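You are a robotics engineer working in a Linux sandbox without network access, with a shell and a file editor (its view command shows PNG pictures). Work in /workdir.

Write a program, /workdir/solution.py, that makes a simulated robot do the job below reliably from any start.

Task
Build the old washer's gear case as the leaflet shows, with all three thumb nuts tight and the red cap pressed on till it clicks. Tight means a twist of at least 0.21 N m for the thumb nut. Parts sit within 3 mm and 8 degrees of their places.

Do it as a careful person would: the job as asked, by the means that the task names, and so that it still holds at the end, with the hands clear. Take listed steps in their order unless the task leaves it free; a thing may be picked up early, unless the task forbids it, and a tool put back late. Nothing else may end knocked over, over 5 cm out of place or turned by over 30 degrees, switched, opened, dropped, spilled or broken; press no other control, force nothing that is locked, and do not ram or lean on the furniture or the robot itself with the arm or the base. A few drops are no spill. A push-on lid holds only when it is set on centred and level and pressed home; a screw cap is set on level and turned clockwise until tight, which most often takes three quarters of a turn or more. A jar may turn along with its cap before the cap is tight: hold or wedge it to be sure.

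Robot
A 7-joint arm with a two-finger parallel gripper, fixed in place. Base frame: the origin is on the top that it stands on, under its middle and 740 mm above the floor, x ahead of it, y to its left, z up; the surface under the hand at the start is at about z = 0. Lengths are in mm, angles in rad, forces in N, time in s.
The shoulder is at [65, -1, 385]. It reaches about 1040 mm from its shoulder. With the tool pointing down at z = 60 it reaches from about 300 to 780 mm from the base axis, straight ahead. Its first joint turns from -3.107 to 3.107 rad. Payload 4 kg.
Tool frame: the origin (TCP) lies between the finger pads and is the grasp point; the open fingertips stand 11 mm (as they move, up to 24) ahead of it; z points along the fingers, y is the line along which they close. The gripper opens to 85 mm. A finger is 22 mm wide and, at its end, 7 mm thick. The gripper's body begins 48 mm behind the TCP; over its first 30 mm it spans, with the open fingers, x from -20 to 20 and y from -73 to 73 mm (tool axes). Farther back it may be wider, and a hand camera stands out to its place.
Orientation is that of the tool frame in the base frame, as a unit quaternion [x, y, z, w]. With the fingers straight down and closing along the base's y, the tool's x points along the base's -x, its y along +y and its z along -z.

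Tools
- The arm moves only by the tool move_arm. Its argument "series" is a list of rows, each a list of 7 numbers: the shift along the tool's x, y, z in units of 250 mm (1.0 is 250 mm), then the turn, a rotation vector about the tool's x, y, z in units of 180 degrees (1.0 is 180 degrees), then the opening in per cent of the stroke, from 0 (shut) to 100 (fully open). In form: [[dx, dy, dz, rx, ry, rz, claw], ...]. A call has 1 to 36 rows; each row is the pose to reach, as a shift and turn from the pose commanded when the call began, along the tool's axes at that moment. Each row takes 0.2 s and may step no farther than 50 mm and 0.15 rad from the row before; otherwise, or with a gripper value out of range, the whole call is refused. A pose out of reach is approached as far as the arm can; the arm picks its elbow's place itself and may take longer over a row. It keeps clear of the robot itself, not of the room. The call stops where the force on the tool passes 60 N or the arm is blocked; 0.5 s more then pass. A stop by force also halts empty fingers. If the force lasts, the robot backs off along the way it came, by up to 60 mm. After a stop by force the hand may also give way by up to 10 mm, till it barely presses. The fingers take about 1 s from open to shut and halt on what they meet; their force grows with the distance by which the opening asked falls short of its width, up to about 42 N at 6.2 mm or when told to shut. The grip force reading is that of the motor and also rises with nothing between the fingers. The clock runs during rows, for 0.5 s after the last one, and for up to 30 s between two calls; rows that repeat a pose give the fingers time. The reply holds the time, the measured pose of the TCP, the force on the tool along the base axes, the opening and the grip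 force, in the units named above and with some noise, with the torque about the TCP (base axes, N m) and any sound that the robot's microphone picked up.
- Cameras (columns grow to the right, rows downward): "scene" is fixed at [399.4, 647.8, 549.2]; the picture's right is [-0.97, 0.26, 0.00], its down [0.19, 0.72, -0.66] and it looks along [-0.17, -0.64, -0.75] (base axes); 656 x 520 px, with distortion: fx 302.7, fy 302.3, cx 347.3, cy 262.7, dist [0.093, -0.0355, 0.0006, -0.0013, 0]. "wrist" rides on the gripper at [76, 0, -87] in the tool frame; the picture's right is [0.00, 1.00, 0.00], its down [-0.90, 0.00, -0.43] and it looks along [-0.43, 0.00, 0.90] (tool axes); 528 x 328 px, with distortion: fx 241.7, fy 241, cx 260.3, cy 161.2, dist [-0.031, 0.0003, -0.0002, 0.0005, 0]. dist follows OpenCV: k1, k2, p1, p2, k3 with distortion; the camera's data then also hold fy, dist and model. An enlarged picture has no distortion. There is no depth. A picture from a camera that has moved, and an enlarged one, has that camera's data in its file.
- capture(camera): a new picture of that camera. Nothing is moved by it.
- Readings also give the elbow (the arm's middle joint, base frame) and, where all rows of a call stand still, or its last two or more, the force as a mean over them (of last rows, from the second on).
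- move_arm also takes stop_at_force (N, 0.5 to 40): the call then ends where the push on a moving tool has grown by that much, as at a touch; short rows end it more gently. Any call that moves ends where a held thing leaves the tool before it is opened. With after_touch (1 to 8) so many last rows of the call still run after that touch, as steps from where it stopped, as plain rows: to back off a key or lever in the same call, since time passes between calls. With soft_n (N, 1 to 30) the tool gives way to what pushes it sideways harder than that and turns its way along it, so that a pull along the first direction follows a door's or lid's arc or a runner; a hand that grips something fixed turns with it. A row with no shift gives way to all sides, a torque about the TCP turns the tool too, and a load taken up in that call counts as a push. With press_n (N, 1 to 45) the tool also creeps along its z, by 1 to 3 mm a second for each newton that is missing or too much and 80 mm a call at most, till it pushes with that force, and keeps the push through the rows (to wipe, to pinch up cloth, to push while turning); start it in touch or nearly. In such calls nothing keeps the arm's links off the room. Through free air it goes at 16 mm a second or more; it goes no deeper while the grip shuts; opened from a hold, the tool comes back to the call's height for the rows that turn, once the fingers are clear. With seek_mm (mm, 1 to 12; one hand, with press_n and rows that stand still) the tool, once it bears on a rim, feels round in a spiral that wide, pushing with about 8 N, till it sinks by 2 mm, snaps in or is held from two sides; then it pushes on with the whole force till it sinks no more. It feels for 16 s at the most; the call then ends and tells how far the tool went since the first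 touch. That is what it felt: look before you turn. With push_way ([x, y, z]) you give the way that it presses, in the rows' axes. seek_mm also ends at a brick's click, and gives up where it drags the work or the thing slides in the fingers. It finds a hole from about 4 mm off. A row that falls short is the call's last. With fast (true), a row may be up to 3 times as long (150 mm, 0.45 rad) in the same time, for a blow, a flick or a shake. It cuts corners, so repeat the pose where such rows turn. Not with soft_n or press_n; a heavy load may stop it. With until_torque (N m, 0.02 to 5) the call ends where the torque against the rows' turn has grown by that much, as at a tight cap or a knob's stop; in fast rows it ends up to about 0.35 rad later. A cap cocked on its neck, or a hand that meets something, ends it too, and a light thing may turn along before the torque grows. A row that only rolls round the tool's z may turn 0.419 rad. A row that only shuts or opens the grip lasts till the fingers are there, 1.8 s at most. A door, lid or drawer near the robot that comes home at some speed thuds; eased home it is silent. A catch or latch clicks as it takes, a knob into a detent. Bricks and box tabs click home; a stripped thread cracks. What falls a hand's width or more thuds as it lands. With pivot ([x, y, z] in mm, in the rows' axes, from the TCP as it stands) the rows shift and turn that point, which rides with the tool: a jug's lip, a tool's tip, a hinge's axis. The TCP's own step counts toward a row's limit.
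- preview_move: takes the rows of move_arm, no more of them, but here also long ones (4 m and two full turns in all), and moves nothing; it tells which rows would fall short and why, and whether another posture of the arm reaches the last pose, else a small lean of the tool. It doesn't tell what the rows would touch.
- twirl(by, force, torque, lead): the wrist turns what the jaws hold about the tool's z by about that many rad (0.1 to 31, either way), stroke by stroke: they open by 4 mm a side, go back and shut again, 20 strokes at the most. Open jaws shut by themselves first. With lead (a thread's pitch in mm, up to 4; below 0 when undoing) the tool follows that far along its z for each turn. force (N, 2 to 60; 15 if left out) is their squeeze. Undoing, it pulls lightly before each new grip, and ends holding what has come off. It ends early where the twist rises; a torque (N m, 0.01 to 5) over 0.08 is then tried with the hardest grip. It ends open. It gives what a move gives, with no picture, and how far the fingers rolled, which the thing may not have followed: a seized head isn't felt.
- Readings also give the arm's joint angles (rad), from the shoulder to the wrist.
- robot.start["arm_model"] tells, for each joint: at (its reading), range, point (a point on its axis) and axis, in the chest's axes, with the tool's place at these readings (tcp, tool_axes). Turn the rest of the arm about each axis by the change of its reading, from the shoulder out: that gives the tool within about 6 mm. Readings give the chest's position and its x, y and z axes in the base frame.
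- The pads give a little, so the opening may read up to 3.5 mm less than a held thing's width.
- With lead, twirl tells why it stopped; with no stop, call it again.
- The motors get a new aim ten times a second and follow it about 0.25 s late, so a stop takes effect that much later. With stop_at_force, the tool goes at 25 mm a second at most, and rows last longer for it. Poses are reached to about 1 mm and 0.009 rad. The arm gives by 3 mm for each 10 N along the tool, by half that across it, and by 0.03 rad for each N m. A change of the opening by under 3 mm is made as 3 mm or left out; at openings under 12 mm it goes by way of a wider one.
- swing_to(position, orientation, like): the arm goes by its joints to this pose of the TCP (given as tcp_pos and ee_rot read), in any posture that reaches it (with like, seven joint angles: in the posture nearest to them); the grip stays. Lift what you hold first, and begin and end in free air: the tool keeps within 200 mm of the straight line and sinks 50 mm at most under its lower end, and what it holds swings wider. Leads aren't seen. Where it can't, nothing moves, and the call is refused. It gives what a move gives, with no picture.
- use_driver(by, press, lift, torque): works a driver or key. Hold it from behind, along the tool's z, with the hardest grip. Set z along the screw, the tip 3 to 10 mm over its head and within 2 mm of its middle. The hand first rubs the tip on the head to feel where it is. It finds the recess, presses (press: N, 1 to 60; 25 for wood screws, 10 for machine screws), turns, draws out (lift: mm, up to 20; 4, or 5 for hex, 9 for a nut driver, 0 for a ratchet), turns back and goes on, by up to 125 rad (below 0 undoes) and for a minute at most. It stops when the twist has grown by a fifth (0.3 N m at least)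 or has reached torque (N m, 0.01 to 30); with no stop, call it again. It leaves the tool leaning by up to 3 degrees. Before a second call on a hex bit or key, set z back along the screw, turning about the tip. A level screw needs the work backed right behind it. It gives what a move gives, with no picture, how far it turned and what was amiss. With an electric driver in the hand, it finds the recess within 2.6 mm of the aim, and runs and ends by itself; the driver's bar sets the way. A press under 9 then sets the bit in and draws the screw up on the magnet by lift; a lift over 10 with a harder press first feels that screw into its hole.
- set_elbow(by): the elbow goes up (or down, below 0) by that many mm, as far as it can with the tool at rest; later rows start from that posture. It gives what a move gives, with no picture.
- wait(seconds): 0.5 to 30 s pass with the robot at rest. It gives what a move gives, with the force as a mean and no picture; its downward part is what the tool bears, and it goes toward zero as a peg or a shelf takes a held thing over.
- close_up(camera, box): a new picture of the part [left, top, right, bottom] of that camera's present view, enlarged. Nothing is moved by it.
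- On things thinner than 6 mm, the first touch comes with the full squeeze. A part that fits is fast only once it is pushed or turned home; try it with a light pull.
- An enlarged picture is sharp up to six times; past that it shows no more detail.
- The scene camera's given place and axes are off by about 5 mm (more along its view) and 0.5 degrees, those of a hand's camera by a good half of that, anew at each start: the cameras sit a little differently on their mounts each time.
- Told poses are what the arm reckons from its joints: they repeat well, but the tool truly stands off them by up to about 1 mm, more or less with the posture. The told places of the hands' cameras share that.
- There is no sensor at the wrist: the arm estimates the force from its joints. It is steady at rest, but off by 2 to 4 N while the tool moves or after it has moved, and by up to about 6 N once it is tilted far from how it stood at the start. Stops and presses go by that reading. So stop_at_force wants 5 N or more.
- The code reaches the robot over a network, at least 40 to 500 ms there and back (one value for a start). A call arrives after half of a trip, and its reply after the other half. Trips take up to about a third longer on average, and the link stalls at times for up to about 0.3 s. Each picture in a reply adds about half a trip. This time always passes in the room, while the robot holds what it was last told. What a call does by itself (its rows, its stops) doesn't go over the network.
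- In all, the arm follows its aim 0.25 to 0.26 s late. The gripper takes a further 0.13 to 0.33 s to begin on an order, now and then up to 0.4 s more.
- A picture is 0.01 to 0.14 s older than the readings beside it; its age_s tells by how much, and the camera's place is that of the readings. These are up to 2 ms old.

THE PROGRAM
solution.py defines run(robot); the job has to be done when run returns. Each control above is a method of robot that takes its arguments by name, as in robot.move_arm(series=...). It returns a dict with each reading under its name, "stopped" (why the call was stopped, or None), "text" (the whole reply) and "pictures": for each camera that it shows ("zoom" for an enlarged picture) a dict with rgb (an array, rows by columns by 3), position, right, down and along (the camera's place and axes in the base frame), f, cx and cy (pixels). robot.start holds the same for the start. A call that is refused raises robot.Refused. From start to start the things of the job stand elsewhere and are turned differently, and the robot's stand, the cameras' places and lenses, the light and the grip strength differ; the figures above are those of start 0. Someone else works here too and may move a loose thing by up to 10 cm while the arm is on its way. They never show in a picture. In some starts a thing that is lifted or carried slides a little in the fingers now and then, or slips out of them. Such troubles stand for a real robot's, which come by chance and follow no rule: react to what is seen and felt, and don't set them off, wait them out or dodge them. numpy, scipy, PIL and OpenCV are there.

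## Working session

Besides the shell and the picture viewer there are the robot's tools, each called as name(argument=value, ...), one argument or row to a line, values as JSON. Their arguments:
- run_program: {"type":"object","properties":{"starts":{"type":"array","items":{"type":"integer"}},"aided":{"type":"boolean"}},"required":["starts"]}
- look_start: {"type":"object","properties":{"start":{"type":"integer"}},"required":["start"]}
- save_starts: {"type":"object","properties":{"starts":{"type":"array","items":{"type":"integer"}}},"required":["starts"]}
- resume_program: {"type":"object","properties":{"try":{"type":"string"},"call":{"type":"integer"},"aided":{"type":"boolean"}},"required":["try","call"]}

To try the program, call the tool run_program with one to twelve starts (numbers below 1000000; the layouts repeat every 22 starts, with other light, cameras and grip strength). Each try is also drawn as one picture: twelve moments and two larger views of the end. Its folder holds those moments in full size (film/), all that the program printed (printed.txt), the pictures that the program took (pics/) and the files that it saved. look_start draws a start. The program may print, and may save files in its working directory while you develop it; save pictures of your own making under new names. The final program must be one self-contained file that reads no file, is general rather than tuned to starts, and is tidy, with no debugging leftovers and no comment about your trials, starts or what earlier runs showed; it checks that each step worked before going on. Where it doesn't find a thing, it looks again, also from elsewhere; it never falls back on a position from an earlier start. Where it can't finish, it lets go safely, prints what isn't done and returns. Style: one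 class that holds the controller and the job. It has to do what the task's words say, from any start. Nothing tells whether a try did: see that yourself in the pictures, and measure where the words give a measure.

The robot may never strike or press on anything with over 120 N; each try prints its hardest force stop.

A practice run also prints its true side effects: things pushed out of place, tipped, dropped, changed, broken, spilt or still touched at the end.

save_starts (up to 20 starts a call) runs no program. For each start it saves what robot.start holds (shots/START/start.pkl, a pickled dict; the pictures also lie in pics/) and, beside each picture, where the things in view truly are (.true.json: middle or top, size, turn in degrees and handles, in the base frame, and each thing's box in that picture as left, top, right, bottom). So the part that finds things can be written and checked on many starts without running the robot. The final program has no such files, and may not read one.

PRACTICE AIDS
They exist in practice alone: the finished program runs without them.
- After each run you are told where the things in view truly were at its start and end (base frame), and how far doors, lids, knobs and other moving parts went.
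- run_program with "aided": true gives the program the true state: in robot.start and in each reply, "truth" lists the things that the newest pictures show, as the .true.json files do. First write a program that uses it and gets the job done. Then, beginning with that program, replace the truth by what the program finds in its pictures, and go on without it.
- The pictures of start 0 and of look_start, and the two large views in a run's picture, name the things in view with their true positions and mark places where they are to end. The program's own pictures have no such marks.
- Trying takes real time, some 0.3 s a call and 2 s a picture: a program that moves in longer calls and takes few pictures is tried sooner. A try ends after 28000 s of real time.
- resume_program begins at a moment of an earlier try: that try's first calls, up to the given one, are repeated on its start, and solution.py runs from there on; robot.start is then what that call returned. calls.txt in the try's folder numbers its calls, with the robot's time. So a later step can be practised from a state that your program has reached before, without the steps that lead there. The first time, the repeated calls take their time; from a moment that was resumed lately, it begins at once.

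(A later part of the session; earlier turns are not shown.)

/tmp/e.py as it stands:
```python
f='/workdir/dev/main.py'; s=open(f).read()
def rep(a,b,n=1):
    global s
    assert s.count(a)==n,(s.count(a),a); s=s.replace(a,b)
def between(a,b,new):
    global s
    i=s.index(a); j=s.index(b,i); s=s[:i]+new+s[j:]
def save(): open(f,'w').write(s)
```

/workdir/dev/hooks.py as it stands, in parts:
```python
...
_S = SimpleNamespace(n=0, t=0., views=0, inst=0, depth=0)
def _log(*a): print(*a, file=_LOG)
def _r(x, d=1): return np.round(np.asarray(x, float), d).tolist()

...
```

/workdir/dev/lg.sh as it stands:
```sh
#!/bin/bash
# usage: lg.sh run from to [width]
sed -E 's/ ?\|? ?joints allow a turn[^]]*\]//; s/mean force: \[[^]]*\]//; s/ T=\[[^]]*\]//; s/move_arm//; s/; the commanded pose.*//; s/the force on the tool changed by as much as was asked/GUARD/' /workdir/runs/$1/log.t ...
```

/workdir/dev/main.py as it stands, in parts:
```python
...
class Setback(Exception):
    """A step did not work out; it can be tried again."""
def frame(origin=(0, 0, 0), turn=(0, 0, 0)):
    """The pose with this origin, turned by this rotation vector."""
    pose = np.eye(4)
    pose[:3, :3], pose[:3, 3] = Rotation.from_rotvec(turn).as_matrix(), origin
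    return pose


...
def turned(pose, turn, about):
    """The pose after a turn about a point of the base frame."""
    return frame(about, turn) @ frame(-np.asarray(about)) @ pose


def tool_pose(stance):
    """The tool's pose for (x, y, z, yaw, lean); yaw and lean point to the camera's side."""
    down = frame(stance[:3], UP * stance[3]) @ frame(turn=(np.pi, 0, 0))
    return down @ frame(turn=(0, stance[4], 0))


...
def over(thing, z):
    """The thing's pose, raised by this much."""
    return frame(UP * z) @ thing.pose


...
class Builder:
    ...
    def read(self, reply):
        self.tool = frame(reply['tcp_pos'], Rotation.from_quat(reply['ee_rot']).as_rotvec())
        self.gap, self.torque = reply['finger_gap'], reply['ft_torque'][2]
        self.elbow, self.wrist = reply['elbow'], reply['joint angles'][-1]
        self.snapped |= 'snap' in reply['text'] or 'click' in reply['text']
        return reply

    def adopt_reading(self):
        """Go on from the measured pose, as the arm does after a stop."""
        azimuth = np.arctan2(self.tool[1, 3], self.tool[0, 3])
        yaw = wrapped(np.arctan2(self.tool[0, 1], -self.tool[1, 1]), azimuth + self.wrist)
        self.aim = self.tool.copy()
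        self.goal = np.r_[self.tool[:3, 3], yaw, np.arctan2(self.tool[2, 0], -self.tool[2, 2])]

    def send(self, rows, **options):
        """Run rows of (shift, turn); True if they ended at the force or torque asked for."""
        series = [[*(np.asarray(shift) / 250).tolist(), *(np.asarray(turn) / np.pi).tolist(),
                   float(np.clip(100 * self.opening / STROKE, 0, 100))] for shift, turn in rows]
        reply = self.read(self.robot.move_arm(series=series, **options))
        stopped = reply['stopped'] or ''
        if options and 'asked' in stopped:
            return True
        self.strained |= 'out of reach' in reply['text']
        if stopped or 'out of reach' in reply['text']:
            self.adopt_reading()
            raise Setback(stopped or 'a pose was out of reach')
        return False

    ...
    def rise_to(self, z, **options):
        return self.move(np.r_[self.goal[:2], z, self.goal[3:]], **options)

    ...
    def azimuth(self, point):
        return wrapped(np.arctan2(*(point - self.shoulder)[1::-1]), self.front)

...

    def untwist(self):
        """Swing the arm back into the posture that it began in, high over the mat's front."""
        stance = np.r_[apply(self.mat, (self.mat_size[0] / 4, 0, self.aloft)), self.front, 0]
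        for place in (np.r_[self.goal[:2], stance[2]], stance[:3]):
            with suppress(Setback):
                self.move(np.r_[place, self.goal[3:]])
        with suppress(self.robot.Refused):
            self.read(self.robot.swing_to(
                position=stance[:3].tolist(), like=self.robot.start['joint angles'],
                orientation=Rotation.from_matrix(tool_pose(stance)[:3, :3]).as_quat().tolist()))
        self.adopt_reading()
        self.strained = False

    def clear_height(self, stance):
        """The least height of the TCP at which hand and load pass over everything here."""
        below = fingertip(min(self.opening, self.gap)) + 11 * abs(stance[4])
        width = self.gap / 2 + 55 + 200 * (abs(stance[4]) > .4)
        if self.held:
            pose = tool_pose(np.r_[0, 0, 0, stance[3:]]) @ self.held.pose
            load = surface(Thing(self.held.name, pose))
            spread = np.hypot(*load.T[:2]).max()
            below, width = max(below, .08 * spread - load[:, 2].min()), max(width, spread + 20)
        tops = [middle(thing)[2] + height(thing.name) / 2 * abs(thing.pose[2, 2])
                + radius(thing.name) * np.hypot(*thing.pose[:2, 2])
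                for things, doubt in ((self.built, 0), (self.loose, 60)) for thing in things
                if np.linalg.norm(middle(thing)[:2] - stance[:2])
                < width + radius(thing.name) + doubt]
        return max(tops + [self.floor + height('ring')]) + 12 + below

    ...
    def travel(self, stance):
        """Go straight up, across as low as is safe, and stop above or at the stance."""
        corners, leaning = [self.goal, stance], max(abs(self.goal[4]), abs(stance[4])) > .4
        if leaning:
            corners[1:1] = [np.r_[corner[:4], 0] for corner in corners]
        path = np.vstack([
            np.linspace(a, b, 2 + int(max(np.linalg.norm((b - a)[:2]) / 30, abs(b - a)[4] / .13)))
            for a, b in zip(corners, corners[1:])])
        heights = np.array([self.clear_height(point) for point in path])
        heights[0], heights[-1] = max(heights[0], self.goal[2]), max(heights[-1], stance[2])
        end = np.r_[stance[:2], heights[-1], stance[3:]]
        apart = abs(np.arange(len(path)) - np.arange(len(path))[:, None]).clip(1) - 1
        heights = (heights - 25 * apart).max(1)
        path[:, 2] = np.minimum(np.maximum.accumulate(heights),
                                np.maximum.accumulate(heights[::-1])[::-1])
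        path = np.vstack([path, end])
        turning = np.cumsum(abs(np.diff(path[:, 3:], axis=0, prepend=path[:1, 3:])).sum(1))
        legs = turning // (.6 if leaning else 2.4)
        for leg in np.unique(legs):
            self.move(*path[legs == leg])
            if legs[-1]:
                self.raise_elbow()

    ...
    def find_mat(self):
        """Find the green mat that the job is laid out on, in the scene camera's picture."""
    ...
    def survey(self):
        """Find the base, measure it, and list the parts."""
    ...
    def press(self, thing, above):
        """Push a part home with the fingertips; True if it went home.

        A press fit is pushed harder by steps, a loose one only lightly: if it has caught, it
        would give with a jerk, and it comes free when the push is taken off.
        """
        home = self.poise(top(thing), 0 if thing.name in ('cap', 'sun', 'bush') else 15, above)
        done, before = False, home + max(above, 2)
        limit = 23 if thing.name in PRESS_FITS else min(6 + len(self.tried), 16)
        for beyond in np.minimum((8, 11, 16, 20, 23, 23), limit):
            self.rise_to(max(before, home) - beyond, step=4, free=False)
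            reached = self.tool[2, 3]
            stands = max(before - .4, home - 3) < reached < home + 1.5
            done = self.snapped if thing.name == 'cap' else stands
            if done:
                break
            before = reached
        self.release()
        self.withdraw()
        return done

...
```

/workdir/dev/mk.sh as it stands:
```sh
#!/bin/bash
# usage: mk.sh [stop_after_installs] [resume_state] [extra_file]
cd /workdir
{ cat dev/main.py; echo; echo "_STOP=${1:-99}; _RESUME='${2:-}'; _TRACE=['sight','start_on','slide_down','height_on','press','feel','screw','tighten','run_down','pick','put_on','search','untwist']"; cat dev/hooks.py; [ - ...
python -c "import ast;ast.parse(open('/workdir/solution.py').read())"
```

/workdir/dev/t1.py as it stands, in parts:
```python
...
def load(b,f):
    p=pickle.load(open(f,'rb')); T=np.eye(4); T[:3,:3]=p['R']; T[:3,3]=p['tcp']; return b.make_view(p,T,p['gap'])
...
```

```bash
cd /workdir; grep -n 'install 13' runs/029_start6612/log.txt runs/029_start6600/log.txt; n=$(grep 'install 13' runs/029_start6612/log.txt | sed -E 's/.*call ([0-9]+).*/\1/'); dev/lg.sh 029_start6612 $n $((n+45)) 230 | grep -v -e take_stock -e 'fit ' | head -70
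```

```text
runs/029_start6612/log.txt:583:== install 13 cover at call 380 t=630 real=2175
runs/029_start6600/log.txt:585:== install 13 cover at call 388 t=583 real=2003
  -> height_on 0.624175277660072
== install 13 cover at call 380 t=630 real=2175
#381 t=634 r=4 [9] travel<locate  p=[160.8, 314.5, 81.7] F=[3.2, 1.9, -0.3] gap=56.0 gf=0.0 j7=0.86 
  -> locate cover 161,315,8 0.45 => cover 161,315,8 0.66
#383 t=636 r=3 [3] travel<pick  p=[160.5, 315.2, 79.4] F=[3.1, 2.3, 0.0] gap=48.0 gf=0.0 j7=0.86 
#384 t=638 r=3 [8] pick<_pick {'stop_at_force': 10} p=[160.1, 315.1, 40.6] F=[2.0, -0.4, 1.6] gap=48.0 gf=0.1 j7=0.88 
#385 t=640 r=7 [1] grip<pick  p=[160.1, 315.5, 40.5] F=[1.8, -0.9, 1.4] gap=38.0 gf=37.8 j7=0.88 
  -> pick None
#386 t=642 r=10 [10] travel<sight  p=[280.1, 334.3, 167.6] F=[1.4, 1.5, 1.4] gap=0.0 gf=11.0 j7=0.98 stopped in row 7: the held thing left the tool
  !! sight: Setback stopped in row 7: the held thing left the tool
  !! put_on: Setback stopped in row 7: the held thing left the tool
#387 t=642 r=1 [1] grip<regroup  p=[280.3, 334.3, 167.6] F=[1.6, 0.5, 0.8] gap=0.0 gf=27.9 j7=0.98 
#388 t=644 r=2 [5] travel<overview  p=[279.9, 354.5, 293.0] F=[1.2, 0.0, 0.2] gap=85.2 gf=0.1 j7=0.79 
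  -> fallen 389 [280.0, 334.0, 8.0] cover 241,332,31 0.39 ax[-0.37, -0.15, 0.92]
  -> fallen 389 [352.0, 345.0, 33.0] 
  -> fallen 389 [352.0, 345.0, 66.0] cover 341,374,101 0.15 ax[0.07, 0.53, 0.85]
#390 t=676 r=37 [7] travel<locate  p=[236.8, 330.2, 113.4] F=[2.4, 1.4, 0.8] gap=56.4 gf=0.0 j7=0.96 
  -> locate cover 241,332,31 0.39 ax[-0.37, -0.15, 0.92] => cover 240,334,33 0.51 ax[-0.4, -0.14, 0.91]
  -> search None
#392 t=682 r=8 [3] travel<locate  p=[235.9, 332.5, 119.3] F=[3.4, -0.6, 1.3] gap=56.4 gf=0.0 j7=0.95 
  -> locate cover 240,334,33 0.51 ax[-0.4, -0.14, 0.91] => cover 240,334,33 0.52 ax[-0.4, -0.13, 0.91]
#394 t=688 r=7 [3] travel<pick  p=[235.9, 332.5, 120.3] F=[3.7, 0.2, 0.8] gap=48.4 gf=0.1 j7=0.95 
#395 t=691 r=3 [11] travel<pick  p=[227.3, 328.6, 120.9] F=[2.3, 0.1, 1.6] gap=48.4 gf=0.0 j7=0.09 
#396 t=693 r=2 [5] travel<pick  p=[227.6, 328.3, 155.5] F=[2.2, 2.2, -1.9] gap=48.4 gf=0.2 j7=0.02 
#397 t=697 r=6 [19] pick<_pick {'stop_at_force': 10} p=[227.0, 329.2, 63.2] F=[1.3, 1.8, -0.9] gap=48.4 gf=0.0 j7=-0.27 
#398 t=699 r=16 [1] grip<pick  p=[226.7, 329.3, 63.2] F=[1.1, 1.9, -0.9] gap=37.6 gf=37.3 j7=-0.27 
  -> pick None
#399 t=703 r=24 [8] travel<sight  p=[227.6, 328.8, 169.3] F=[0.8, 0.1, -2.3] gap=37.6 gf=37.3 j7=1.46 
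#400 t=706 r=4 set_elbow[0] raise_elbow<travel {'by': 82.92051984963223} p=[227.5, 328.9, 169.5] F=[2.2, 0.5, -1.8] gap=37.6 gf=36.7 j7=2.13 
#401 t=707 r=2 [4] travel<sight  p=[251.7, 331.9, 169.5] F=[1.0, 0.8, -1.5] gap=37.6 gf=37.3 j7=2.43 
#402 t=709 r=5 [8] travel<sight  p=[301.5, 338.6, 169.8] F=[2.2, -0.9, 0.3] gap=37.6 gf=36.3 j7=2.97 
#403 t=710 r=2 set_elbow[0] raise_elbow<travel {'by': 77.79913847633668} p=[301.1, 338.8, 170.2] F=[2.2, -1.3, 1.2] gap=37.6 gf=36.8 j7=3.03 out of reach, approached as far as the arm can: row 1
#404 t=713 r=4 [4] travel<sight  p=[323.6, 341.6, 169.6] F=[2.2, -1.0, -0.6] gap=37.6 gf=37.2 j7=3.06 out of reach, approached as far as the arm can: row 4 (row 4: joint 6, 7 at its end (1 is at the shoulder); short by 3.0 mm and 
  !! sight: Setback a pose was out of reach
  !! put_on: Setback a pose was out of reach
#405 t=714 r=2 [1] grip<regroup  p=[323.6, 341.7, 169.7] F=[2.2, -1.2, -0.6] gap=37.6 gf=36.6 j7=3.06 
#406 t=715 r=2 [5] untwist<regroup  p=[321.7, 341.6, 294.1] F=[1.2, 0.6, -2.4] gap=37.6 gf=37.2 j7=3.06 out of reach, approached as far as the arm can: row 4 (row 4: joint 6, 7 at its end (1 is at the shoulder); short by 29.0 mm a
#407 t=716 r=2 [3] untwist<regroup  p=[322.1, 345.2, 296.0] F=[1.1, 0.5, -0.2] gap=37.6 gf=36.9 j7=3.06 out of reach, approached as far as the arm can: row 1 (row 1: joint 6, 7 at its end (1 is at the shoulder); short by 34.0 mm a
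REFUSED swing_to it found no way there; nothing moved {'position': [352.0, 430.0, 361.0], 'like': [0.728, 0.784, 1.41, 1.471, -0.771, 1.529, -2.482], 'orientation': [0.7071067811865477, 0.7071067811865475, 4.3297802811774664e-17, 
  -> untwist None
#408 t=718 r=2 [8] travel<sight  p=[320.9, 344.3, 295.8] F=[1.2, 1.2, -0.5] gap=37.6 gf=36.7 j7=3.06 out of reach, approached as far as the arm can: row 2 (row 2: joint 6, 7 at its end (1 is at the shoulder); short by 8.0 mm and 0
  !! sight: Setback a pose was out of reach
  !! put_on: Setback a pose was out of reach
#409 t=718 r=2 [1] grip<regroup  p=[321.0, 344.4, 296.1] F=[1.0, 1.3, -0.5] gap=37.6 gf=36.3 j7=3.06 
#410 t=719 r=2 [2] untwist<regroup  p=[319.2, 344.5, 317.6] F=[2.0, 0.4, -1.3] gap=37.6 gf=37.1 j7=3.06 out of reach, approached as far as the arm can: row 1 (row 1: joint 6, 7 at its end (1 is at the shoulder); short by 11.0 mm a
#411 t=720 r=2 [3] untwist<regroup  p=[319.7, 347.6, 318.9] F=[0.7, -0.1, -0.4] gap=37.6 gf=36.7 j7=3.06 out of reach, approached as far as the arm can: row 1 (row 1: joint 6, 7 at its end (1 is at the shoulder); short by 30.0 mm 
REFUSED swing_to it found no way there; nothing moved {'position': [352.0, 430.0, 361.0], 'like': [0.728, 0.784, 1.41, 1.471, -0.771, 1.529, -2.482], 'orientation': [0.7071067811865477, 0.7071067811865475, 4.3297802811774664e-17, 
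  -> untwist None
#412 t=721 r=2 [8] travel<sight  p=[319.6, 347.5, 318.8] F=[0.7, -0.1, -0.4] gap=37.6 gf=36.9 j7=3.06 out of reach, approached as far as the arm can: row 2 (row 2: joint 6, 7 at its end (1 is at the shoulder); short by 9.0 mm and 
  !! sight: Setback a pose was out of reach
  !! put_on: Setback a pose was out of reach
#413 t=722 r=2 [1] grip<regroup  p=[319.7, 347.5, 318.8] F=[0.7, 0.0, -0.4] gap=37.6 gf=36.5 j7=3.06 
#414 t=723 r=2 [1] untwist<regroup  p=[318.0, 346.5, 330.3] F=[1.5, 1.5, -2.7] gap=37.6 gf=37.4 j7=3.06 out of reach, approached as far as the arm can: row 1 (row 1: joint 6, 7 at its end (1 is at the shoulder); short by 31.0 mm a
#415 t=724 r=2 [3] untwist<regroup  p=[318.1, 350.0, 330.5] F=[0.6, 1.2, -1.6] gap=37.6 gf=36.8 j7=3.06 out of reach, approached as far as the arm can: row 1 (row 1: joint 6, 7 at its end (1 is at the shoulder); short by 29.0 mm a
REFUSED swing_to it found no way there; nothing moved {'position': [352.0, 430.0, 361.0], 'like': [0.728, 0.784, 1.41, 1.471, -0.771, 1.529, -2.482], 'orientation': [0.7071067811865477, 0.7071067811865475, 4.3297802811774664e-17, 
  -> untwist None
#416 t=725 r=2 [9] travel<sight  p=[316.6, 350.0, 330.7] F=[1.2, 1.7, -1.7] gap=37.6 gf=36.4 j7=3.06 out of reach, approached as far as the arm can: row 2 (row 2: joint 6, 7 at its end (1 is at the shoulder); short by 9.0 mm and 0
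  !! sight: Setback a pose was out of reach
  !! put_on: Setback a pose was out of reach
#417 t=726 r=2 [1] grip<regroup  p=[316.7, 350.0, 330.8] F=[1.3, 1.7, -1.6] gap=37.6 gf=37.2 j7=3.06 
#418 t=727 r=2 [1] untwist<regroup  p=[316.3, 349.3, 340.9] F=[1.6, 0.4, -2.8] gap=37.6 gf=37.0 j7=3.06 out of reach, approached as far as the arm can: row 1 (row 1: joint 6, 7 at its end (1 is at the shoulder); short by 21.0 mm a
#419 t=728 r=2 [3] untwist<regroup  p=[316.1, 352.5, 341.4] F=[1.0, -0.9, -3.1] gap=37.6 gf=36.9 j7=3.06 out of reach, approached as far as the arm can: row 1 (row 1: joint 6, 7 at its end (1 is at the shoulder); short by 27.0 mm 
REFUSED swing_to it found no way there; nothing moved {'position': [352.0, 430.0, 361.0], 'like': [0.728, 0.784, 1.41, 1.471, -0.771, 1.529, -2.482], 'orientation': [0.7071067811865477, 0.7071067811865475, 4.3297802811774664e-17, 
  -> untwist None
#420 t=729 r=2 [9] travel<sight  p=[315.2, 352.5, 340.6] F=[1.5, -0.7, -2.9] gap=37.6 gf=36.3 j7=3.06 out of reach, approached as far as the arm can: row 2 (row 2: joint 6, 7 at its end (1 is at the shoulder); short by 10.0 mm and
  !! sight: Setback a pose was out of reach
  !! put_on: Setback a pose was out of reach
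#421 t=730 r=1 [1] grip<regroup  p=[315.2, 352.5, 340.6] F=[1.4, -0.6, -2.9] gap=37.6 gf=37.1 j7=3.06 
#422 t=731 r=1 [1] untwist<regroup  p=[314.0, 351.6, 350.6] F=[2.2, -1.1, -4.4] gap=37.6 gf=36.7 j7=3.06 out of reach, approached as far as the arm can: row 1 (row 1: joint 6, 7 at its end (1 is at the shoulder); short by 11.0 mm 
#423 t=732 r=1 [2] untwist<regroup  p=[314.5, 354.5, 350.8] F=[2.5, -0.7, -2.7] gap=37.6 gf=37.0 j7=3.06 out of reach, approached as far as the arm can: row 1 (row 1: joint 6, 7 at its end (1 is at the shoulder); short by 41.0 mm 
```

```bash
cd /workdir; python - <<'E'
import pickle,numpy as np,glob
np.set_printoptions(precision=2,suppress=True,linewidth=200)
s=pickle.load(open('runs/029_start6612/start.pk','rb'))
print(s['arm_model']); print(s['joint angles'], s['tcp_pos'], s['ee_rot'])
seen={}
for f in sorted(glob.glob('runs/02[5-9]_start*/start.pk')):
    n=int(f.split('start')[1].split('/')[0])
    s=pickle.load(open(f,'rb'))
    if n%22 not in seen:
        seen[n%22]=1
        print(n,n%22,np.array(s['joint angles']),np.array(s['tcp_pos']),np.array(s['ee_rot']),s['chest position'])
E
ls runs/029_start6612 | grep -v -e '^v' -e '^o'; head -c 600 runs/029_start6612/calls.txt
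```

```text
{'at': [0.72798, 0.7833, 1.4097, 1.47149, -0.77144, 1.52838, -2.48238], 'range': [[-3.05433, 3.05433], [-2.19911, 2.19911], [-3.05433, 3.05433], [0.03491, 2.53073], [-3.05433, 3.05433], [-2.04204, 2.04204], [-3.05433, 3.05433]], 'point': [[60.0, 0.0, -128.3], [63.6, -4.0, 0.0], [178.6, 90.0, 149.1], [292.1, 192.5, 293.7], [459.5, 68.8, 280.5], [543.3, 4.2, 276.0], [543.4, 4.3, 108.5]], 'axis': [[0.0, 0.0, 1.0], [-0.6654, 0.7465, 0.0], [-0.5268, -0.4696, -0.7085], [0.4154, 0.5851, -0.6965], [-0.7902, 0.6114, 0.0423], [0.6119, 0.7909, -0.0001], [0.0, 0.0001, 1.0]], 'slides': [False, False, False, False, False, False, False], 'tcp': [543.4, 4.3, -33.5], 'tool_axes': [[-1.0, -0.0007, 0.0], [-0.0007, 1.0, -0.0001], [0.0, -0.0001, -1.0]]}
[0.728, 0.784, 1.41, 1.471, -0.771, 1.529, -2.482] [543.5, 4.1, 351.4] [0.0, 1.0, 0.0, 0.0]
6600 0 [ 1.2   0.41 -0.13  1.67  0.06  1.06  1.79] [178.9 423.  308.5] [0. 1. 0. 0.] [0.0, 0.1, 384.8]
6601 1 [-0.23  0.67 -0.74  1.58  0.5   1.09  2.5 ] [529.7 109.  265. ] [0. 1. 0. 0.] [0.0, -0.1, 384.8]
6602 2 [ 1.47  0.45 -0.15  1.63  0.07  1.06  1.5 ] [ 59.6 456.2 301.3] [0. 1. 0. 0.] [0.0, 0.1, 385.0]
6603 3 [-0.05  0.62 -0.69  1.47  0.41  1.2   2.45] [521.9 174.9 309.3] [-0.  1.  0.  0.] [-0.2, 0.1, 384.7]
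6604 4 [ 0.35  0.69 -0.33  1.33  0.23  1.15  2.44] [526.8 279.5 273.8] [0. 1. 0. 0.] [0.1, -0.0, 384.8]
6606 6 [-0.11  0.58 -0.74  1.54  0.41  1.19  2.44] [504.  161.7 313.1] [ 0.  1.  0. -0.] [0.1, 0.1, 384.9]
6607 7 [-0.32  0.37 -0.77  1.68  0.27  1.2   2.62] [449.1  99.4 358. ] [0. 1. 0. 0.] [0.1, 0.1, 384.7]
6608 8 [ 1.12  0.27 -0.1   1.76  0.03  1.1   1.92] [202.3 366.7 339.1] [0. 1. 0. 0.] [-0.0, -0.1, 384.8]
6609 9 [ 1.54  0.61 -0.12  1.42  0.07  1.12  1.47] [ 38.5 521.1 284.7] [ 0.  1.  0. -0.] [-0.0, 0.0, 384.9]
6610 10 [ 1.19  0.64 -0.2   1.42  0.13  1.1   1.73] [193.9 507.6 273.2] [0. 1. 0. 0.] [-0.1, 0.0, 384.7]
6612 12 [ 0.73  0.78  1.41  1.47 -0.77  1.53 -2.48] [543.5   4.1 351.4] [0. 1. 0. 0.] [-0.1, -0.1, 384.8]
6614 14 [ 1.11  0.39 -0.09  1.62  0.04  1.13  1.94] [231.5 408.3 331.7] [ 0.  1. -0.  0.] [0.0, 0.1, 384.8]
8815 15 [ 1.22  0.59  0.01  1.41 -0.    1.15  1.93] [239.6 487.6 297.6] [0. 1. 0. 0.] [0.1, 0.1, 384.8]
8816 16 [ 0.96  0.33 -0.14  1.85  0.06  0.96  2.01] [246.2 345.8 294.4] [-0.  1.  0.  0.] [-0.0, 0.1, 384.8]
8817 17 [ 0.49  0.56 -0.24  1.51  0.14  1.09  2.38] [454.3 297.4 288.7] [ 0.  1. -0.  0.] [0.2, 0.0, 384.9]
8818 18 [ 1.32  0.67 -0.15  1.42  0.11  1.06  1.64] [140.7 525.3 254.2] [0. 1. 0. 0.] [-0.1, -0.0, 384.8]
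8819 19 [ 0.95  0.41 -0.16  1.68  0.07  1.06  2.02] [275.2 383.7 307.1] [0. 1. 0. 0.] [0.0, 0.0, 384.6]
calls.txt
film
film.png
log.txt
pics
printed.txt
solution.py
start.pk
state01.pk
state02.pk
state03.pk
state04.pk
state05.pk
state06.pk
state07.pk
state08.pk
state09.pk
state10.pk
state11.pk
state12.pk
state13.pk
1 5.1 s move_arm
2 8.9 s move_arm
3 12.3 s move_arm
4 12.4 s close_up
5 15.5 s move_arm
6 15.7 s close_up
7 18.7 s move_arm
8 18.8 s close_up
9 23.7 s move_arm
10 23.8 s close_up
11 27.2 s move_arm
12 27.4 s close_up
13 30.8 s move_arm
14 31.0 s close_up
15 34.4 s move_arm
16 34.6 s close_up
17 39.8 s move_arm
18 40.9 s move_arm
19 43.4 s move_arm
20 44.3 s move_arm
21 45.4 s move_arm
22 53.4 s move_arm
23 53.6 s close_up
24 55.4 s move_arm
25 59.7 s move_arm
26 61.2 s move_arm
27 63.9 s move_arm
28 64.1 s close_up
29 65.3 s move_arm
30 68.4 s move_arm
31 69.3 s move_arm
32 70.5 s move_arm
33 
```

View /workdir/runs/029_start6612/film.png

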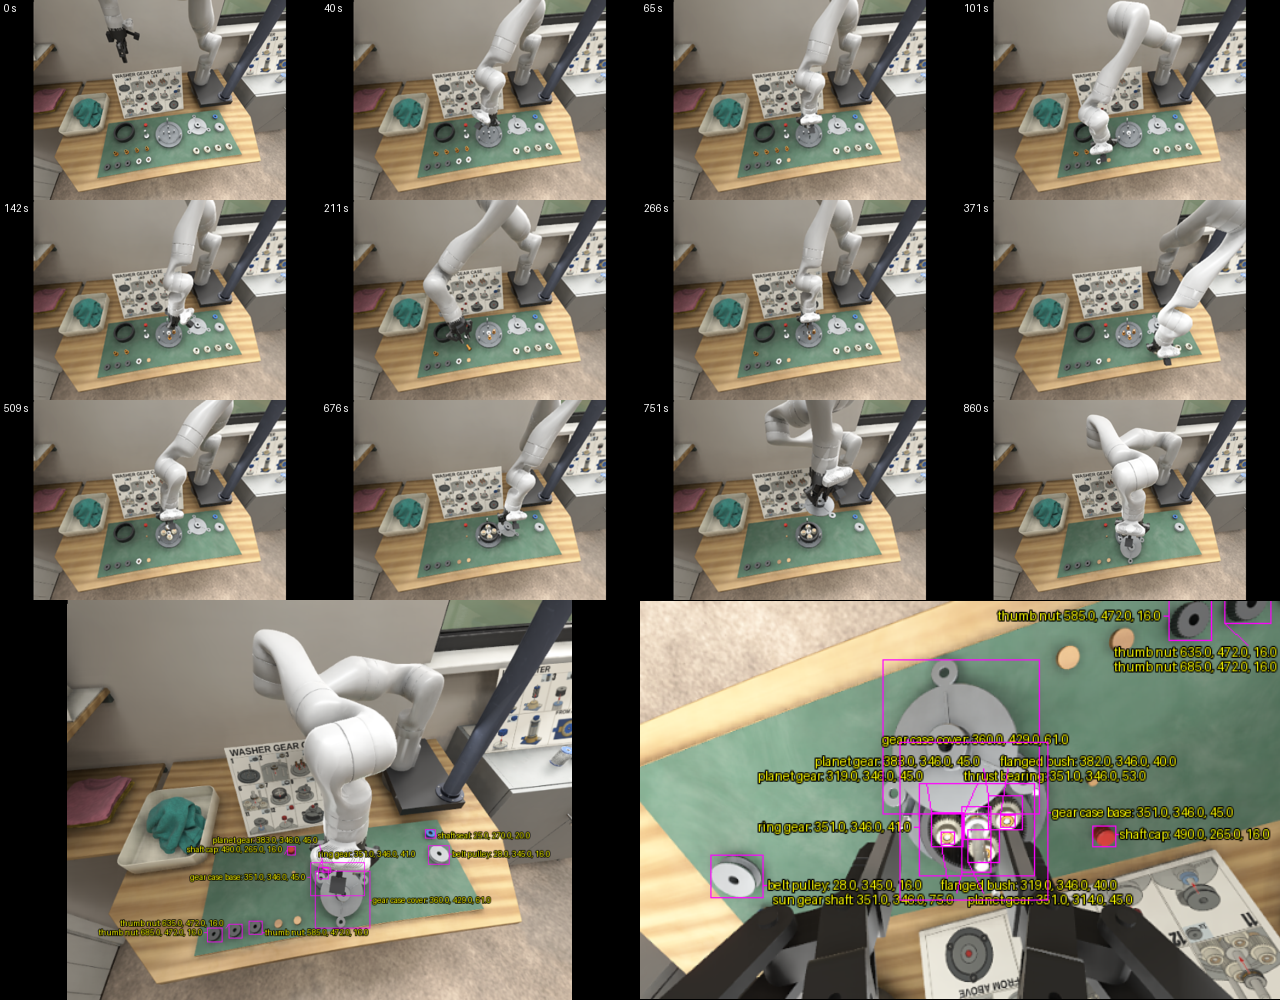

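```bash
cd /workdir; python - <<'E'
import pickle,numpy as np,glob
np.set_printoptions(precision=0,suppress=True,linewidth=200)
seen={}
for f in sorted(glob.glob('runs/02[5-9]_start*/start.pk')):
    n=int(f.split('start')[1].split('/')[0])
    s=pickle.load(open(f,'rb'))
    if n%22 not in seen:
        seen[n%22]=1
        print(n,n%22,np.array(s['pictures']['scene']['position']))
E
grep -h 'swing_to' runs/0*/log.txt | grep -v REFUSED | cut -c1-100 | wc -l; grep -l 'REFUSED' runs/0*/log.txt;  grep -c 'swing_to' runs/0*/log.txt | grep -v ':0'
```

```text
6600 0 [ 52. 648. 549.]
6601 1 [221. 498. 549.]
6602 2 [220. 648. 549.]
6603 3 [220. 642. 698.]
6604 4 [400. 648. 549.]
6606 6 [221. 648. 709.]
6607 7 [400. 647. 550.]
6608 8 [ 51. 650. 709.]
6609 9 [399. 649. 709.]
6610 10 [399. 500. 548.]
6612 12 [400. 648. 709.]
6614 14 [400. 648. 549.]
8815 15 [400. 648. 549.]
8816 16 [ 51. 650. 708.]
8817 17 [221. 499. 549.]
8818 18 [399. 649. 549.]
8819 19 [221. 649. 709.]
33
runs/019_start0/log.txt
runs/029_start6600/log.txt
runs/029_start6601/log.txt
runs/029_start6612/log.txt
runs/018_start0/log.txt:1
runs/019_start0/log.txt:8
runs/019_start3/log.txt:2
runs/020_start8/log.txt:3
runs/025_start6603/log.txt:3
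runs/028_start6604/log.txt:9
runs/029_start6600/log.txt:31
runs/029_start6601/log.txt:1
runs/029_start6602/log.txt:1
runs/029_start6603/log.txt:1
runs/029_start6606/log.txt:1
runs/029_start6608/log.txt:3
runs/029_start6610/log.txt:1
runs/029_start6612/log.txt:31
runs/029_start6614/log.txt:1
```

```bash
cd /workdir; grep -B8 -A3 REFUSED runs/029_start6601/log.txt | cut -c1-330; grep -h -o 'joint [0-9, ]* at its end\|row [0-9]*: [a-z][^;(]*' runs/02[5-9]*/log.txt | sed -E 's/row [0-9]+: //' | sort | uniq -c
```

```text
#648 t=1241 r=4 move_arm[8] travel<locate  p=[640.9, 476.0, 85.6] F=[-2.0, 0.7, 1.5] T=[-0.18, -0.02, -0.12] gap=34.8 gf=0.3 j7=0.95 
#649 t=1241 close_up look<locate {'box': [199, 143, 315, 215]}
   fit recognise nut [637.69, 471.64, -3.56] axis [0.0, 0.0] head 0.0 score 0.41 tint [0.98, 0.02] d=[-1.2, -3.9, -11.2]
  -> locate nut 639,475,8 0.68 => nut 639,475,24 0.47 ax[-0.03, -0.0, -1.0]
#650 t=1245 r=4 move_arm[4] travel<pick  p=[637.7, 474.1, 81.8] F=[-2.0, -0.3, 1.2] T=[0.1, -0.19, 0.09] gap=38.9 gf=0.0 j7=0.78 out of reach, approached as far as the arm can: row 3 (row 3: joint 4 at its end (1 is at the shoulder); short by 1.0 mm and 0.052 rad)
  !! pick: Setback a pose was out of reach
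#651 t=1248 r=3 move_arm[7] untwist<regroup  p=[636.0, 473.3, 151.6] F=[-1.7, -1.2, 0.2] T=[0.31, 0.01, 0.05] gap=38.9 gf=0.0 j7=0.77 out of reach, approached as far as the arm can: row 2 (row 2: joint 4 at its end (1 is at the shoulder); short by 10.0 mm and 0.0 rad)
#652 t=1251 r=3 move_arm[8] untwist<regroup  p=[355.9, 428.5, 362.2] F=[-1.2, 0.6, 0.7] T=[0.03, 0.08, 0.17] gap=38.9 gf=0.1 j7=0.71 
REFUSED swing_to it found no way there; nothing moved {'position': [356.0, 430.0, 361.0], 'like': [-0.225, 0.67, -0.745, 1.58, 0.496, 1.089, 2.496], 'orientation': [0.7071067811865477, 0.7071067811865475, 4.3297802811774664e-17, 4.329780281177467e-17]}
  -> untwist None
#653 t=1254 r=4 move_arm[13] travel<locate  p=[638.4, 475.3, 82.7] F=[-0.9, 0.9, 1.7] T=[-0.05, -0.01, 0.0] gap=33.6 gf=0.0 j7=0.89 
#654 t=1254 close_up look<locate {'box': [203, 142, 317, 213]}
     19 joint 4 at its end 
      1 joint 4, 6 at its end 
    131 joint 6, 7 at its end 
      2 joint 7 at its end 
      6 the arm would meet the robot's body
    878 the force on the tool changed by as much as was asked
      6 the force on the tool passed its limit at 60 N 
    171 the held thing left the tool
    143 the torque grew by the amount asked
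```

```bash
cd /workdir; for r in 028_start6604 029_start6602 029_start6603 029_start6606 029_start6608 029_start6610 029_start6614; do echo == $r; grep -B2 'out of reach, appr' runs/$r/log.txt | sed -E 's/ T=\[[^]]*\]//; s/ F=\[[^]]*\]//; s/out of reach, approached as far as the arm can//; s/\(1 is at the shoulder\)//' | cut -c1-220 | head -8; done
```

```text
== 028_start6604
   fit recognise nut [154.69, 159.14, 51.1] axis [0.011, 0.922] head -0.6 score 0.18 tint [0.1, 0.07] d=[-11.0, -11.8, 24.5]
  -> locate nut 166,171,27 0.26 ax[0.01, 0.92, -0.39] => None
#570 t=979 r=4 move_arm[19] travel<locate  p=[152.3, 178.8, 86.3] gap=34.1 gf=0.1 j7=2.38 : row 3 (row 3: joint 4 at its end ; short by 6.0 mm and 0.052 rad)
--
   fit recognise nut [206.41, 133.33, 26.78] axis [0.0, 0.0] head 0.0 score 0.15 tint [0.38, 0.5] d=[-6.9, -11.5, 19.0]
  -> locate nut 213,145,8 0.28 => nut 201,132,22 0.31 ax[-0.02, 1.0, -0.01]
#590 t=1028 r=6 move_arm[5] travel<pick  p=[215.7, 145.8, 84.0] gap=38.4 gf=0.0 j7=2.96 : row 4 (row 4: joint 4 at its end ; short by 2.0 mm and 0.14 rad)
--
== 029_start6602
  -> pick None
#145 t=272 r=6 move_arm[2] withdraw<_pick  p=[650.9, 414.6, 101.3] gap=14.0 gf=37.4 j7=1.09 
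#146 t=276 r=9 move_arm[10] travel<_pick  p=[591.4, 401.1, 150.9] gap=14.0 gf=37.5 j7=0.87 : row 10 (row 10: joint 4 at its end ; short by 1.0 mm and 0.105 rad)
#147 t=277 r=2 move_arm[1] grip<regroup  p=[591.4, 401.1, 150.9] gap=14.0 gf=37.9 j7=0.87 
#148 t=279 r=6 move_arm[5] untwist<regroup  p=[590.0, 399.9, 182.1] gap=14.0 gf=37.6 j7=0.88 : row 1 (row 1: joint 4 at its end ; short by 11.0 mm and 0.0 rad)
== 029_start6603
  -> pick None
#99 t=170 r=5 move_arm[3] withdraw<_pick  p=[594.7, 414.6, 147.2] gap=13.9 gf=38.0 j7=0.78 
#100 t=173 r=8 move_arm[12] travel<_pick  p=[550.1, 402.3, 159.5] gap=13.9 gf=37.3 j7=0.81 : row 11 (row 11: joint 4 at its end ; short by 0.0 mm and 0.07 rad)
#101 t=174 r=2 move_arm[1] grip<regroup  p=[549.8, 402.3, 159.1] gap=13.9 gf=38.5 j7=0.81 
#102 t=180 r=12 move_arm[5] untwist<regroup  p=[548.4, 400.4, 209.0] gap=13.9 gf=37.9 j7=0.83 : row 2 (row 2: joint 4, 6 at its end ; short by 31.0 mm and 0.017 rad)
== 029_start6606
  -> pick None
#450 t=695 r=5 move_arm[2] withdraw<_pick  p=[682.2, 467.0, 88.2] gap=28.0 gf=33.8 j7=0.67 stops so far: 1, the hardest at 60 N
#451 t=697 r=3 move_arm[14] travel<_pick  p=[680.9, 467.7, 91.9] gap=28.0 gf=34.0 j7=0.45 : row 3 (row 3: joint 4 at its end ; short by 2.0 mm and 0.052 rad) | stops so far: 1, the hardest at 60 N
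#452 t=698 r=1 move_arm[1] grip<regroup  p=[681.2, 467.2, 91.2] gap=28.0 gf=34.3 j7=0.45 stops so far: 1, the hardest at 60 N
#453 t=700 r=5 move_arm[6] untwist<regroup  p=[679.0, 465.3, 157.8] gap=28.0 gf=33.4 j7=0.43 : row 2 (row 2: joint 4 at its end ; short by 23.0 mm and 0.0 rad) | stops so far: 1, the hardest at 60 N
== 029_start6608
#1151 t=3137 r=6 move_arm[22] travel<pick  p=[17.3, 369.1, 144.7] gap=43.5 gf=0.1 j7=1.33 
#1152 t=3138 r=2 move_arm[3] travel<pick  p=[16.9, 368.0, 147.1] gap=43.5 gf=0.1 j7=0.42 
#1153 t=3139 r=1 move_arm[2] travel<pick  p=[16.3, 368.9, 147.2] gap=43.5 gf=0.1 j7=0.42 : row 1 (row 1: the arm would meet the robot's body; short by 0.0 mm and 0.14 rad)
--
#1655 t=4576 r=6 move_arm[20] travel<pick  p=[40.4, 370.2, 139.2] gap=43.5 gf=0.1 j7=-1.83 
#1656 t=4578 r=2 move_arm[5] travel<pick  p=[39.4, 370.9, 143.3] gap=43.5 gf=0.1 j7=-1.33 
#1657 t=4582 r=5 set_elbow[0] raise_elbow<travel {'by': 67.66413096408007} p=[39.1, 371.0, 143.4] gap=43.5 gf=0.0 j7=-2.98 : row 1
--
== 029_start6610
  -> pick None
#452 t=689 r=5 move_arm[2] withdraw<_pick  p=[682.8, 466.4, 89.1] gap=27.7 gf=40.3 j7=0.77 
#453 t=691 r=5 move_arm[15] travel<_pick  p=[682.3, 467.6, 92.1] gap=27.7 gf=41.0 j7=0.59 : row 3 (row 3: joint 4 at its end ; short by 1.0 mm and 0.07 rad)
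#454 t=693 r=3 move_arm[1] grip<regroup  p=[682.5, 467.0, 91.3] gap=27.7 gf=40.7 j7=0.59 
#455 t=696 r=6 move_arm[6] untwist<regroup  p=[680.1, 466.0, 158.7] gap=27.7 gf=41.2 j7=0.57 : row 2 (row 2: joint 4 at its end ; short by 23.0 mm and 0.0 rad)
== 029_start6614
  -> pick None
#364 t=620 r=8 move_arm[2] withdraw<_pick  p=[684.0, 467.2, 92.2] gap=27.5 gf=38.8 j7=0.62 
#365 t=622 r=3 move_arm[17] travel<_pick  p=[682.2, 466.0, 91.0] gap=27.5 gf=39.2 j7=0.59 : row 3 (row 3: joint 4 at its end ; short by 1.0 mm and 0.07 rad)
#366 t=623 r=2 move_arm[1] grip<regroup  p=[682.3, 466.7, 91.8] gap=27.5 gf=38.9 j7=0.59 
#367 t=626 r=5 move_arm[6] untwist<regroup  p=[680.3, 465.6, 159.7] gap=27.5 gf=38.2 j7=0.58 : row 2 (row 2: joint 4 at its end ; short by 23.0 mm and 0.0 rad)
```

```bash
cd /workdir; python - <<'E'
exec(open('/tmp/e.py').read())
rep("""        self.elbow, self.wrist = reply['elbow'], reply['joint angles'][-1]
""","""        self.elbow, self.joints = reply['elbow'], np.array(reply['joint angles'])
""")
rep("azimuth + self.wrist)","azimuth + self.joints[6])")
rep("""        reply = self.read(self.robot.move_arm(series=series, **options))
        stopped""","""        try:
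            reply = self.read(self.robot.move_arm(series=series, **options))
        except self.robot.Refused as refusal:
            self.strained = True
            raise Setback(refusal) from None
        stopped""")
between("    def untwist(self):","    def clear_height(",'''    def posed(self, joints):
        """The tool's pose at these joint angles."""
        model = self.robot.start['arm_model']
        pose = np.r_[np.c_[np.transpose(model['tool_axes']), model['tcp']], [(0, 0, 0, 1)]]
        turns = model['axis'] * (joints - model['at'])[:, None]
        for turn, point in zip(turns[::-1], model['point'][::-1]):
            pose = turned(pose, turn, point)
        return frame(self.robot.start['chest position']) @ pose

    def lifted(self, joints, z):
        """The joint angles nearest to these in which the tool is at least so high."""
        low, high = np.transpose(self.robot.start['arm_model']['range']) + [[.1], [-.1]]
        return least_squares(lambda x: np.r_[x - joints, max(z - self.posed(x)[2, 3], 0) / 20],
                             joints.clip(low, high), bounds=(low, high)).x

    def untwist(self):
        """In short swings, bring the arm high over the mat, elbow up and wrist not turned over."""
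        wanted = tool_pose(np.r_[self.mat[:2, 3], self.aloft, self.front, 0])
        plain = least_squares(
            lambda x: np.r_[((self.posed(x) - wanted) / (1, 1, 1, 300)).ravel(), x[2], x[4]],
            np.multiply(self.robot.start['joint angles'], (1, 1, 0, 1, 0, 1, 0))).x
        with suppress(Setback):
            self.rise_to(self.aloft)
        path = np.linspace(self.joints, plain, int(abs(plain - self.joints).max() / .5) + 2)
        for joints in path:
            joints = self.lifted(joints, min(self.tool[2, 3] + 100, self.aloft))
            pose = self.posed(joints)
            with suppress(self.robot.Refused):
                self.read(self.robot.swing_to(
                    position=pose[:3, 3].tolist(), like=joints.tolist(),
                    orientation=Rotation.from_matrix(pose[:3, :3]).as_quat().tolist()))
        self.adopt_reading()
        self.strained = False

''')
rep("""        corners, leaning = [self.goal, stance], max(abs(self.goal[4]), abs(stance[4])) > .4
""","""        corners, leaning = [self.goal, stance], max(abs(self.goal[4]), abs(stance[4])) > .2
""")
rep("""            self.rise_to(max(before, home) - beyond, step=4, free=False)
""","""            deepest = self.goal[2] - 3 if before < home + 1.5 else -np.inf
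            self.rise_to(max(max(before, home) - beyond, deepest), step=4, free=False)
""")
save()
E
cat > dev/x_unt.py <<'E'

def _bld3(self):
    self.survey(); self.built = _S.built
    self.read(self.robot.start); self.adopt_reading(); self.opening = 0
    _log('J', _r(self.joints, 2), _r(self.elbow, 0), _r(self.posed(self.joints) - self.tool, 2))
    _sw = self.robot.swing_to
    def sw(**k):
        r = _sw(**k); _log('  got', _r(r['joint angles'], 2), 'want', _r(k['like'], 2), 'elbow', _r(r['elbow'], 0)); return r
    self.robot.swing_to = sw
    self.untwist()
    _log('J', _r(self.joints, 2), _r(self.goal, 2), self.gap)
Builder.build = _bld3
Builder.finish = lambda self: None
E
dev/mk.sh 99 /workdir/runs/029_start6612/state13.pk dev/x_unt.py; sed -n 402,405p runs/029_start6612/calls.txt
export OMP_NUM_THREADS=1 OPENBLAS_NUM_THREADS=1; cd dev; python - <<'E'
import pickle,numpy as np,time
from main import *
np.set_printoptions(precision=2,suppress=True,linewidth=200)
for n in (6612,6601,6609):
    s=pickle.load(open(f'../runs/029_start{n}/start.pk','rb'))
    b=Builder(SimpleNamespace(start=s)); b.find_mat()
    print(b.posed(b.joints)[:3]-b.tool[:3])
    wanted = tool_pose(np.r_[b.mat[:2, 3], b.aloft, b.front, 0]); t=time.time()
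    plain = least_squares(lambda x: np.r_[((b.posed(x) - wanted) / (1, 1, 1, 300)).ravel(), x[2], x[4]],np.multiply(s['joint angles'], (1, 1, 0, 1, 0, 1, 0)))
    print(plain.x,plain.cost,time.time()-t); q=b.lifted(plain.x,500); print(q,b.posed(q)[:3,3],time.time()-t)
E
```

```text
402 709.4 s move_arm
403 710.5 s set_elbow
404 713.0 s move_arm
405 713.9 s move_arm
[[ 0.   -0.   -0.   -0.29]
 [-0.   -0.   -0.    0.02]
 [ 0.   -0.    0.   -0.18]]
[ 0.88  0.4  -0.    1.5  -0.    1.24  0.69] 9.881774033628029e-10 0.008995771408081055
[ 0.88  0.22 -0.    1.36 -0.    1.2   0.69] [386.09 398.14 499.86] 0.0278778076171875
[[ 0.   -0.   -0.   -0.02]
 [-0.   -0.   -0.   -0.4 ]
 [ 0.   -0.    0.   -0.25]]
[0.87 0.4  0.   1.49 0.   1.24 0.7 ] 3.408047446236878e-09 0.009887933731079102
[ 0.87  0.23 -0.    1.35 -0.    1.21  0.7 ] [390.05 397.55 499.87] 0.02609109878540039
[[-0.   -0.   -0.   -0.21]
 [-0.    0.   -0.    0.03]
 [ 0.   -0.   -0.    0.29]]
[ 0.9   0.39 -0.    1.51 -0.    1.24  0.67] 1.4573339955240051e-09 0.008352279663085938
[ 0.9   0.22 -0.    1.37 -0.    1.2   0.67] [377.54 403.09 499.86] 0.026964187622070312
```

resume_program(
  try="029_start6612",
  call=404,
)

```text
start 6612: the program ran to its end; ended at 729 s after 9 calls; force stops 0; side effects: gear cover is still touched; picture: runs/030_start6612/film.png
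truly, at the start (base frame, mm): thrust bearing middle [478.0, 472.0, 20.0], turned -180.0 degrees; thrust bearing middle [528.0, 472.0, 20.0], turned -180.0 degrees; flanged bush middle [485.0, 415.0, 26.0], turned -180.0 degrees; planet gear middle [215.0, 465.0, 21.0], turned -180.0 degrees; flanged bush middle [540.0, 415.0, 26.0], turned -180.0 degrees; planet gear middle [153.0, 465.0, 21.0], turned -180.0 degrees; flanged bush middle [595.0, 415.0, 26.0], turned -180.0 degrees; planet gear middle [91.0, 465.0, 21.0], turned -180.0 degrees; flanged bush middle [650.0, 415.0, 26.0], turned -180.0 degrees; planet gear middle [29.0, 465.0, 21.0], turned -180.0 degrees; sun gear shaft middle [485.0, 340.0, 51.0], turned -180.0 degrees; ring gear middle [615.0, 298.0, 27.0], turned -180.0 degrees; gear case cover middle [160.0, 303.0, 19.0], turned 180.0 degrees; shaft seal middle [25.0, 270.0, 20.0], turned -180.0 degrees; belt pulley middle [28.0, 345.0, 16.0], turned -180.0 degrees; thumb nut middle [585.0, 472.0, 16.0], turned -180.0 degrees
truly, at the end (base frame, mm): thrust bearing middle [351.0, 346.0, 53.0], turned -98.0 degrees; flanged bush middle [351.0, 377.0, 40.0], turned -180.0 degrees; planet gear middle [351.0, 377.0, 45.0], turned -180.0 degrees; planet gear middle [319.0, 346.0, 45.0], turned 180.0 degrees; planet gear middle [383.0, 346.0, 45.0], turned 178.0 degrees; sun gear shaft middle [351.0, 346.0, 75.0], turned 179.0 degrees; ring gear middle [351.0, 346.0, 41.0], turned -135.0 degrees; gear case cover middle [439.0, 459.0, 366.0], turned -12.0 degrees; shaft seal middle [25.0, 270.0, 20.0], turned -180.0 degrees; belt pulley middle [28.0, 345.0, 16.0], turned -180.0 degrees; thumb nut middle [585.0, 472.0, 16.0], turned -180.0 degrees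; thumb nut middle [635.0, 472.0, 16.0], turned -180.0 degrees; thumb nut middle [685.0, 472.0, 16.0], turned -180.0 degrees; gear case base middle [351.0, 346.0, 45.0], turned -180.0 degrees; green work board middle [350.0, 360.0, 9.0], turned -180.0 degrees
The gear case is built: the thumb nuts are tight and the cap has clicked.
```

```bash
cd /workdir; sed -E "s/\{'position'[^}]*\}//; s/ T=\[[^]]*\]//" runs/030_start6612/log.txt | cut -c1-250; grep REFUSED runs/030_start6612/log.txt | sed -E 's/([0-9]\.[0-9]{2})[0-9]+/\1/g' | cut -c1-250
```

```text
J [0.28, 1.7, -2.0, 1.86, -1.56, -2.02, 3.06] [466.0, 100.0, 336.0] [[-0.0, -0.0, 0.0, -0.35], [-0.0, 0.0, 0.0, 0.61], [0.0, 0.0, 0.0, 0.18], [0.0, 0.0, 0.0, 0.0]]
#381 t=714 r=3 move_arm[5] untwist<_bld3  p=[320.9, 341.6, 303.2] F=[3.2, 1.8, -2.0] gap=37.6 gf=36.5 j7=3.06 out of reach, approached as far as the arm can: row 4 (row 4: joint 6, 7 at its end (1 is at the shoulder); short by 20.0 mm and 0.0 rad)
#382 t=716 r=3 swing_to[0] sw<untwist  p=[306.7, 385.0, 361.3] F=[1.4, 0.3, -2.7] gap=37.6 gf=37.4 j7=2.98 
  got [0.26, 1.28, -2.13, 1.68, -1.85, -1.88, 2.98] want [0.29, 1.32, -2.17, 1.68, -1.82, -1.94, 2.95] elbow [452.0, 89.0, 510.0]
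#383 t=718 r=4 swing_to[0] sw<untwist  p=[327.0, 399.3, 360.8] F=[0.9, 1.6, -1.9] gap=37.6 gf=36.9 j7=2.72 
  got [0.32, 1.06, -1.88, 2.07, -1.51, -1.78, 2.72] want [0.37, 1.17, -1.98, 2.08, -1.45, -1.94, 2.72] elbow [410.0, 101.0, 596.0]
#384 t=720 r=4 swing_to[0] sw<untwist  p=[315.7, 405.7, 360.8] F=[2.7, 1.6, -0.2] gap=37.6 gf=36.8 j7=2.32 
  got [0.44, 0.98, -1.62, 2.43, -1.13, -1.8, 2.32] want [0.46, 1.09, -1.71, 2.43, -1.11, -1.94, 2.38] elbow [378.0, 135.0, 625.0]
#385 t=722 r=4 swing_to[0] sw<untwist  p=[340.5, 433.0, 360.6] F=[-0.7, 1.4, -1.1] gap=37.6 gf=37.0 j7=1.96 
  got [0.56, 0.96, -1.3, 2.43, -0.87, -1.85, 1.96] want [0.54, 1.06, -1.4, 2.43, -0.85, -1.94, 2.04] elbow [355.0, 175.0, 629.0]
#386 t=724 r=3 swing_to[0] sw<untwist  p=[358.8, 451.7, 360.1] F=[0.3, 0.8, -3.4] gap=37.6 gf=36.6 j7=1.62 
  got [0.66, 0.97, -0.99, 2.44, -0.62, -1.88, 1.62] want [0.63, 1.03, -1.07, 2.43, -0.6, -1.94, 1.71] elbow [335.0, 205.0, 628.0]
#387 t=726 r=3 swing_to[0] sw<untwist  p=[375.0, 462.1, 360.1] F=[-0.1, -0.1, -1.7] gap=37.6 gf=37.1 j7=1.33 
  got [0.74, 0.98, -0.69, 2.43, -0.39, -1.92, 1.33] want [0.71, 1.0, -0.74, 2.43, -0.38, -1.94, 1.37] elbow [322.0, 229.0, 622.0]
#388 t=727 r=3 swing_to[0] sw<untwist  p=[391.7, 462.3, 360.2] F=[0.7, -0.1, -2.3] gap=37.6 gf=36.7 j7=1.04 
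  got [0.79, 0.98, -0.4, 2.43, -0.17, -1.95, 1.04] want [0.8, 0.98, -0.39, 2.43, -0.17, -1.94, 1.03] elbow [310.0, 243.0, 620.0]
#389 t=729 r=3 swing_to[0] sw<untwist  p=[416.2, 450.0, 360.3] F=[0.1, -0.1, -2.0] gap=37.6 gf=37.1 j7=0.70 
  got [0.88, 0.96, -0.04, 2.43, -0.01, -1.94, 0.7] want [0.88, 0.96, -0.02, 2.43, 0.01, -1.94, 0.69] elbow [283.0, 262.0, 627.0]
  -> untwist None
J [0.88, 0.96, -0.04, 2.43, -0.01, -1.94, 0.7] [416.2, 450.0, 360.3, 0.79, 1.73] 37.6
== end at call 389 t=729 real=31
```

```bash
cd /workdir; python - <<'E'
exec(open('/tmp/e.py').read())
rep("""            np.multiply(self.robot.start['joint angles'], (1, 1, 0, 1, 0, 1, 0))).x""",
"""            (self.azimuth(wanted[:3, 3]), .5, 0, 1.5, 0, 1, 0)).x""")
save()
E
dev/mk.sh 99 /workdir/runs/029_start6612/state13.pk dev/x_unt.py
```

```text
(no output)
```

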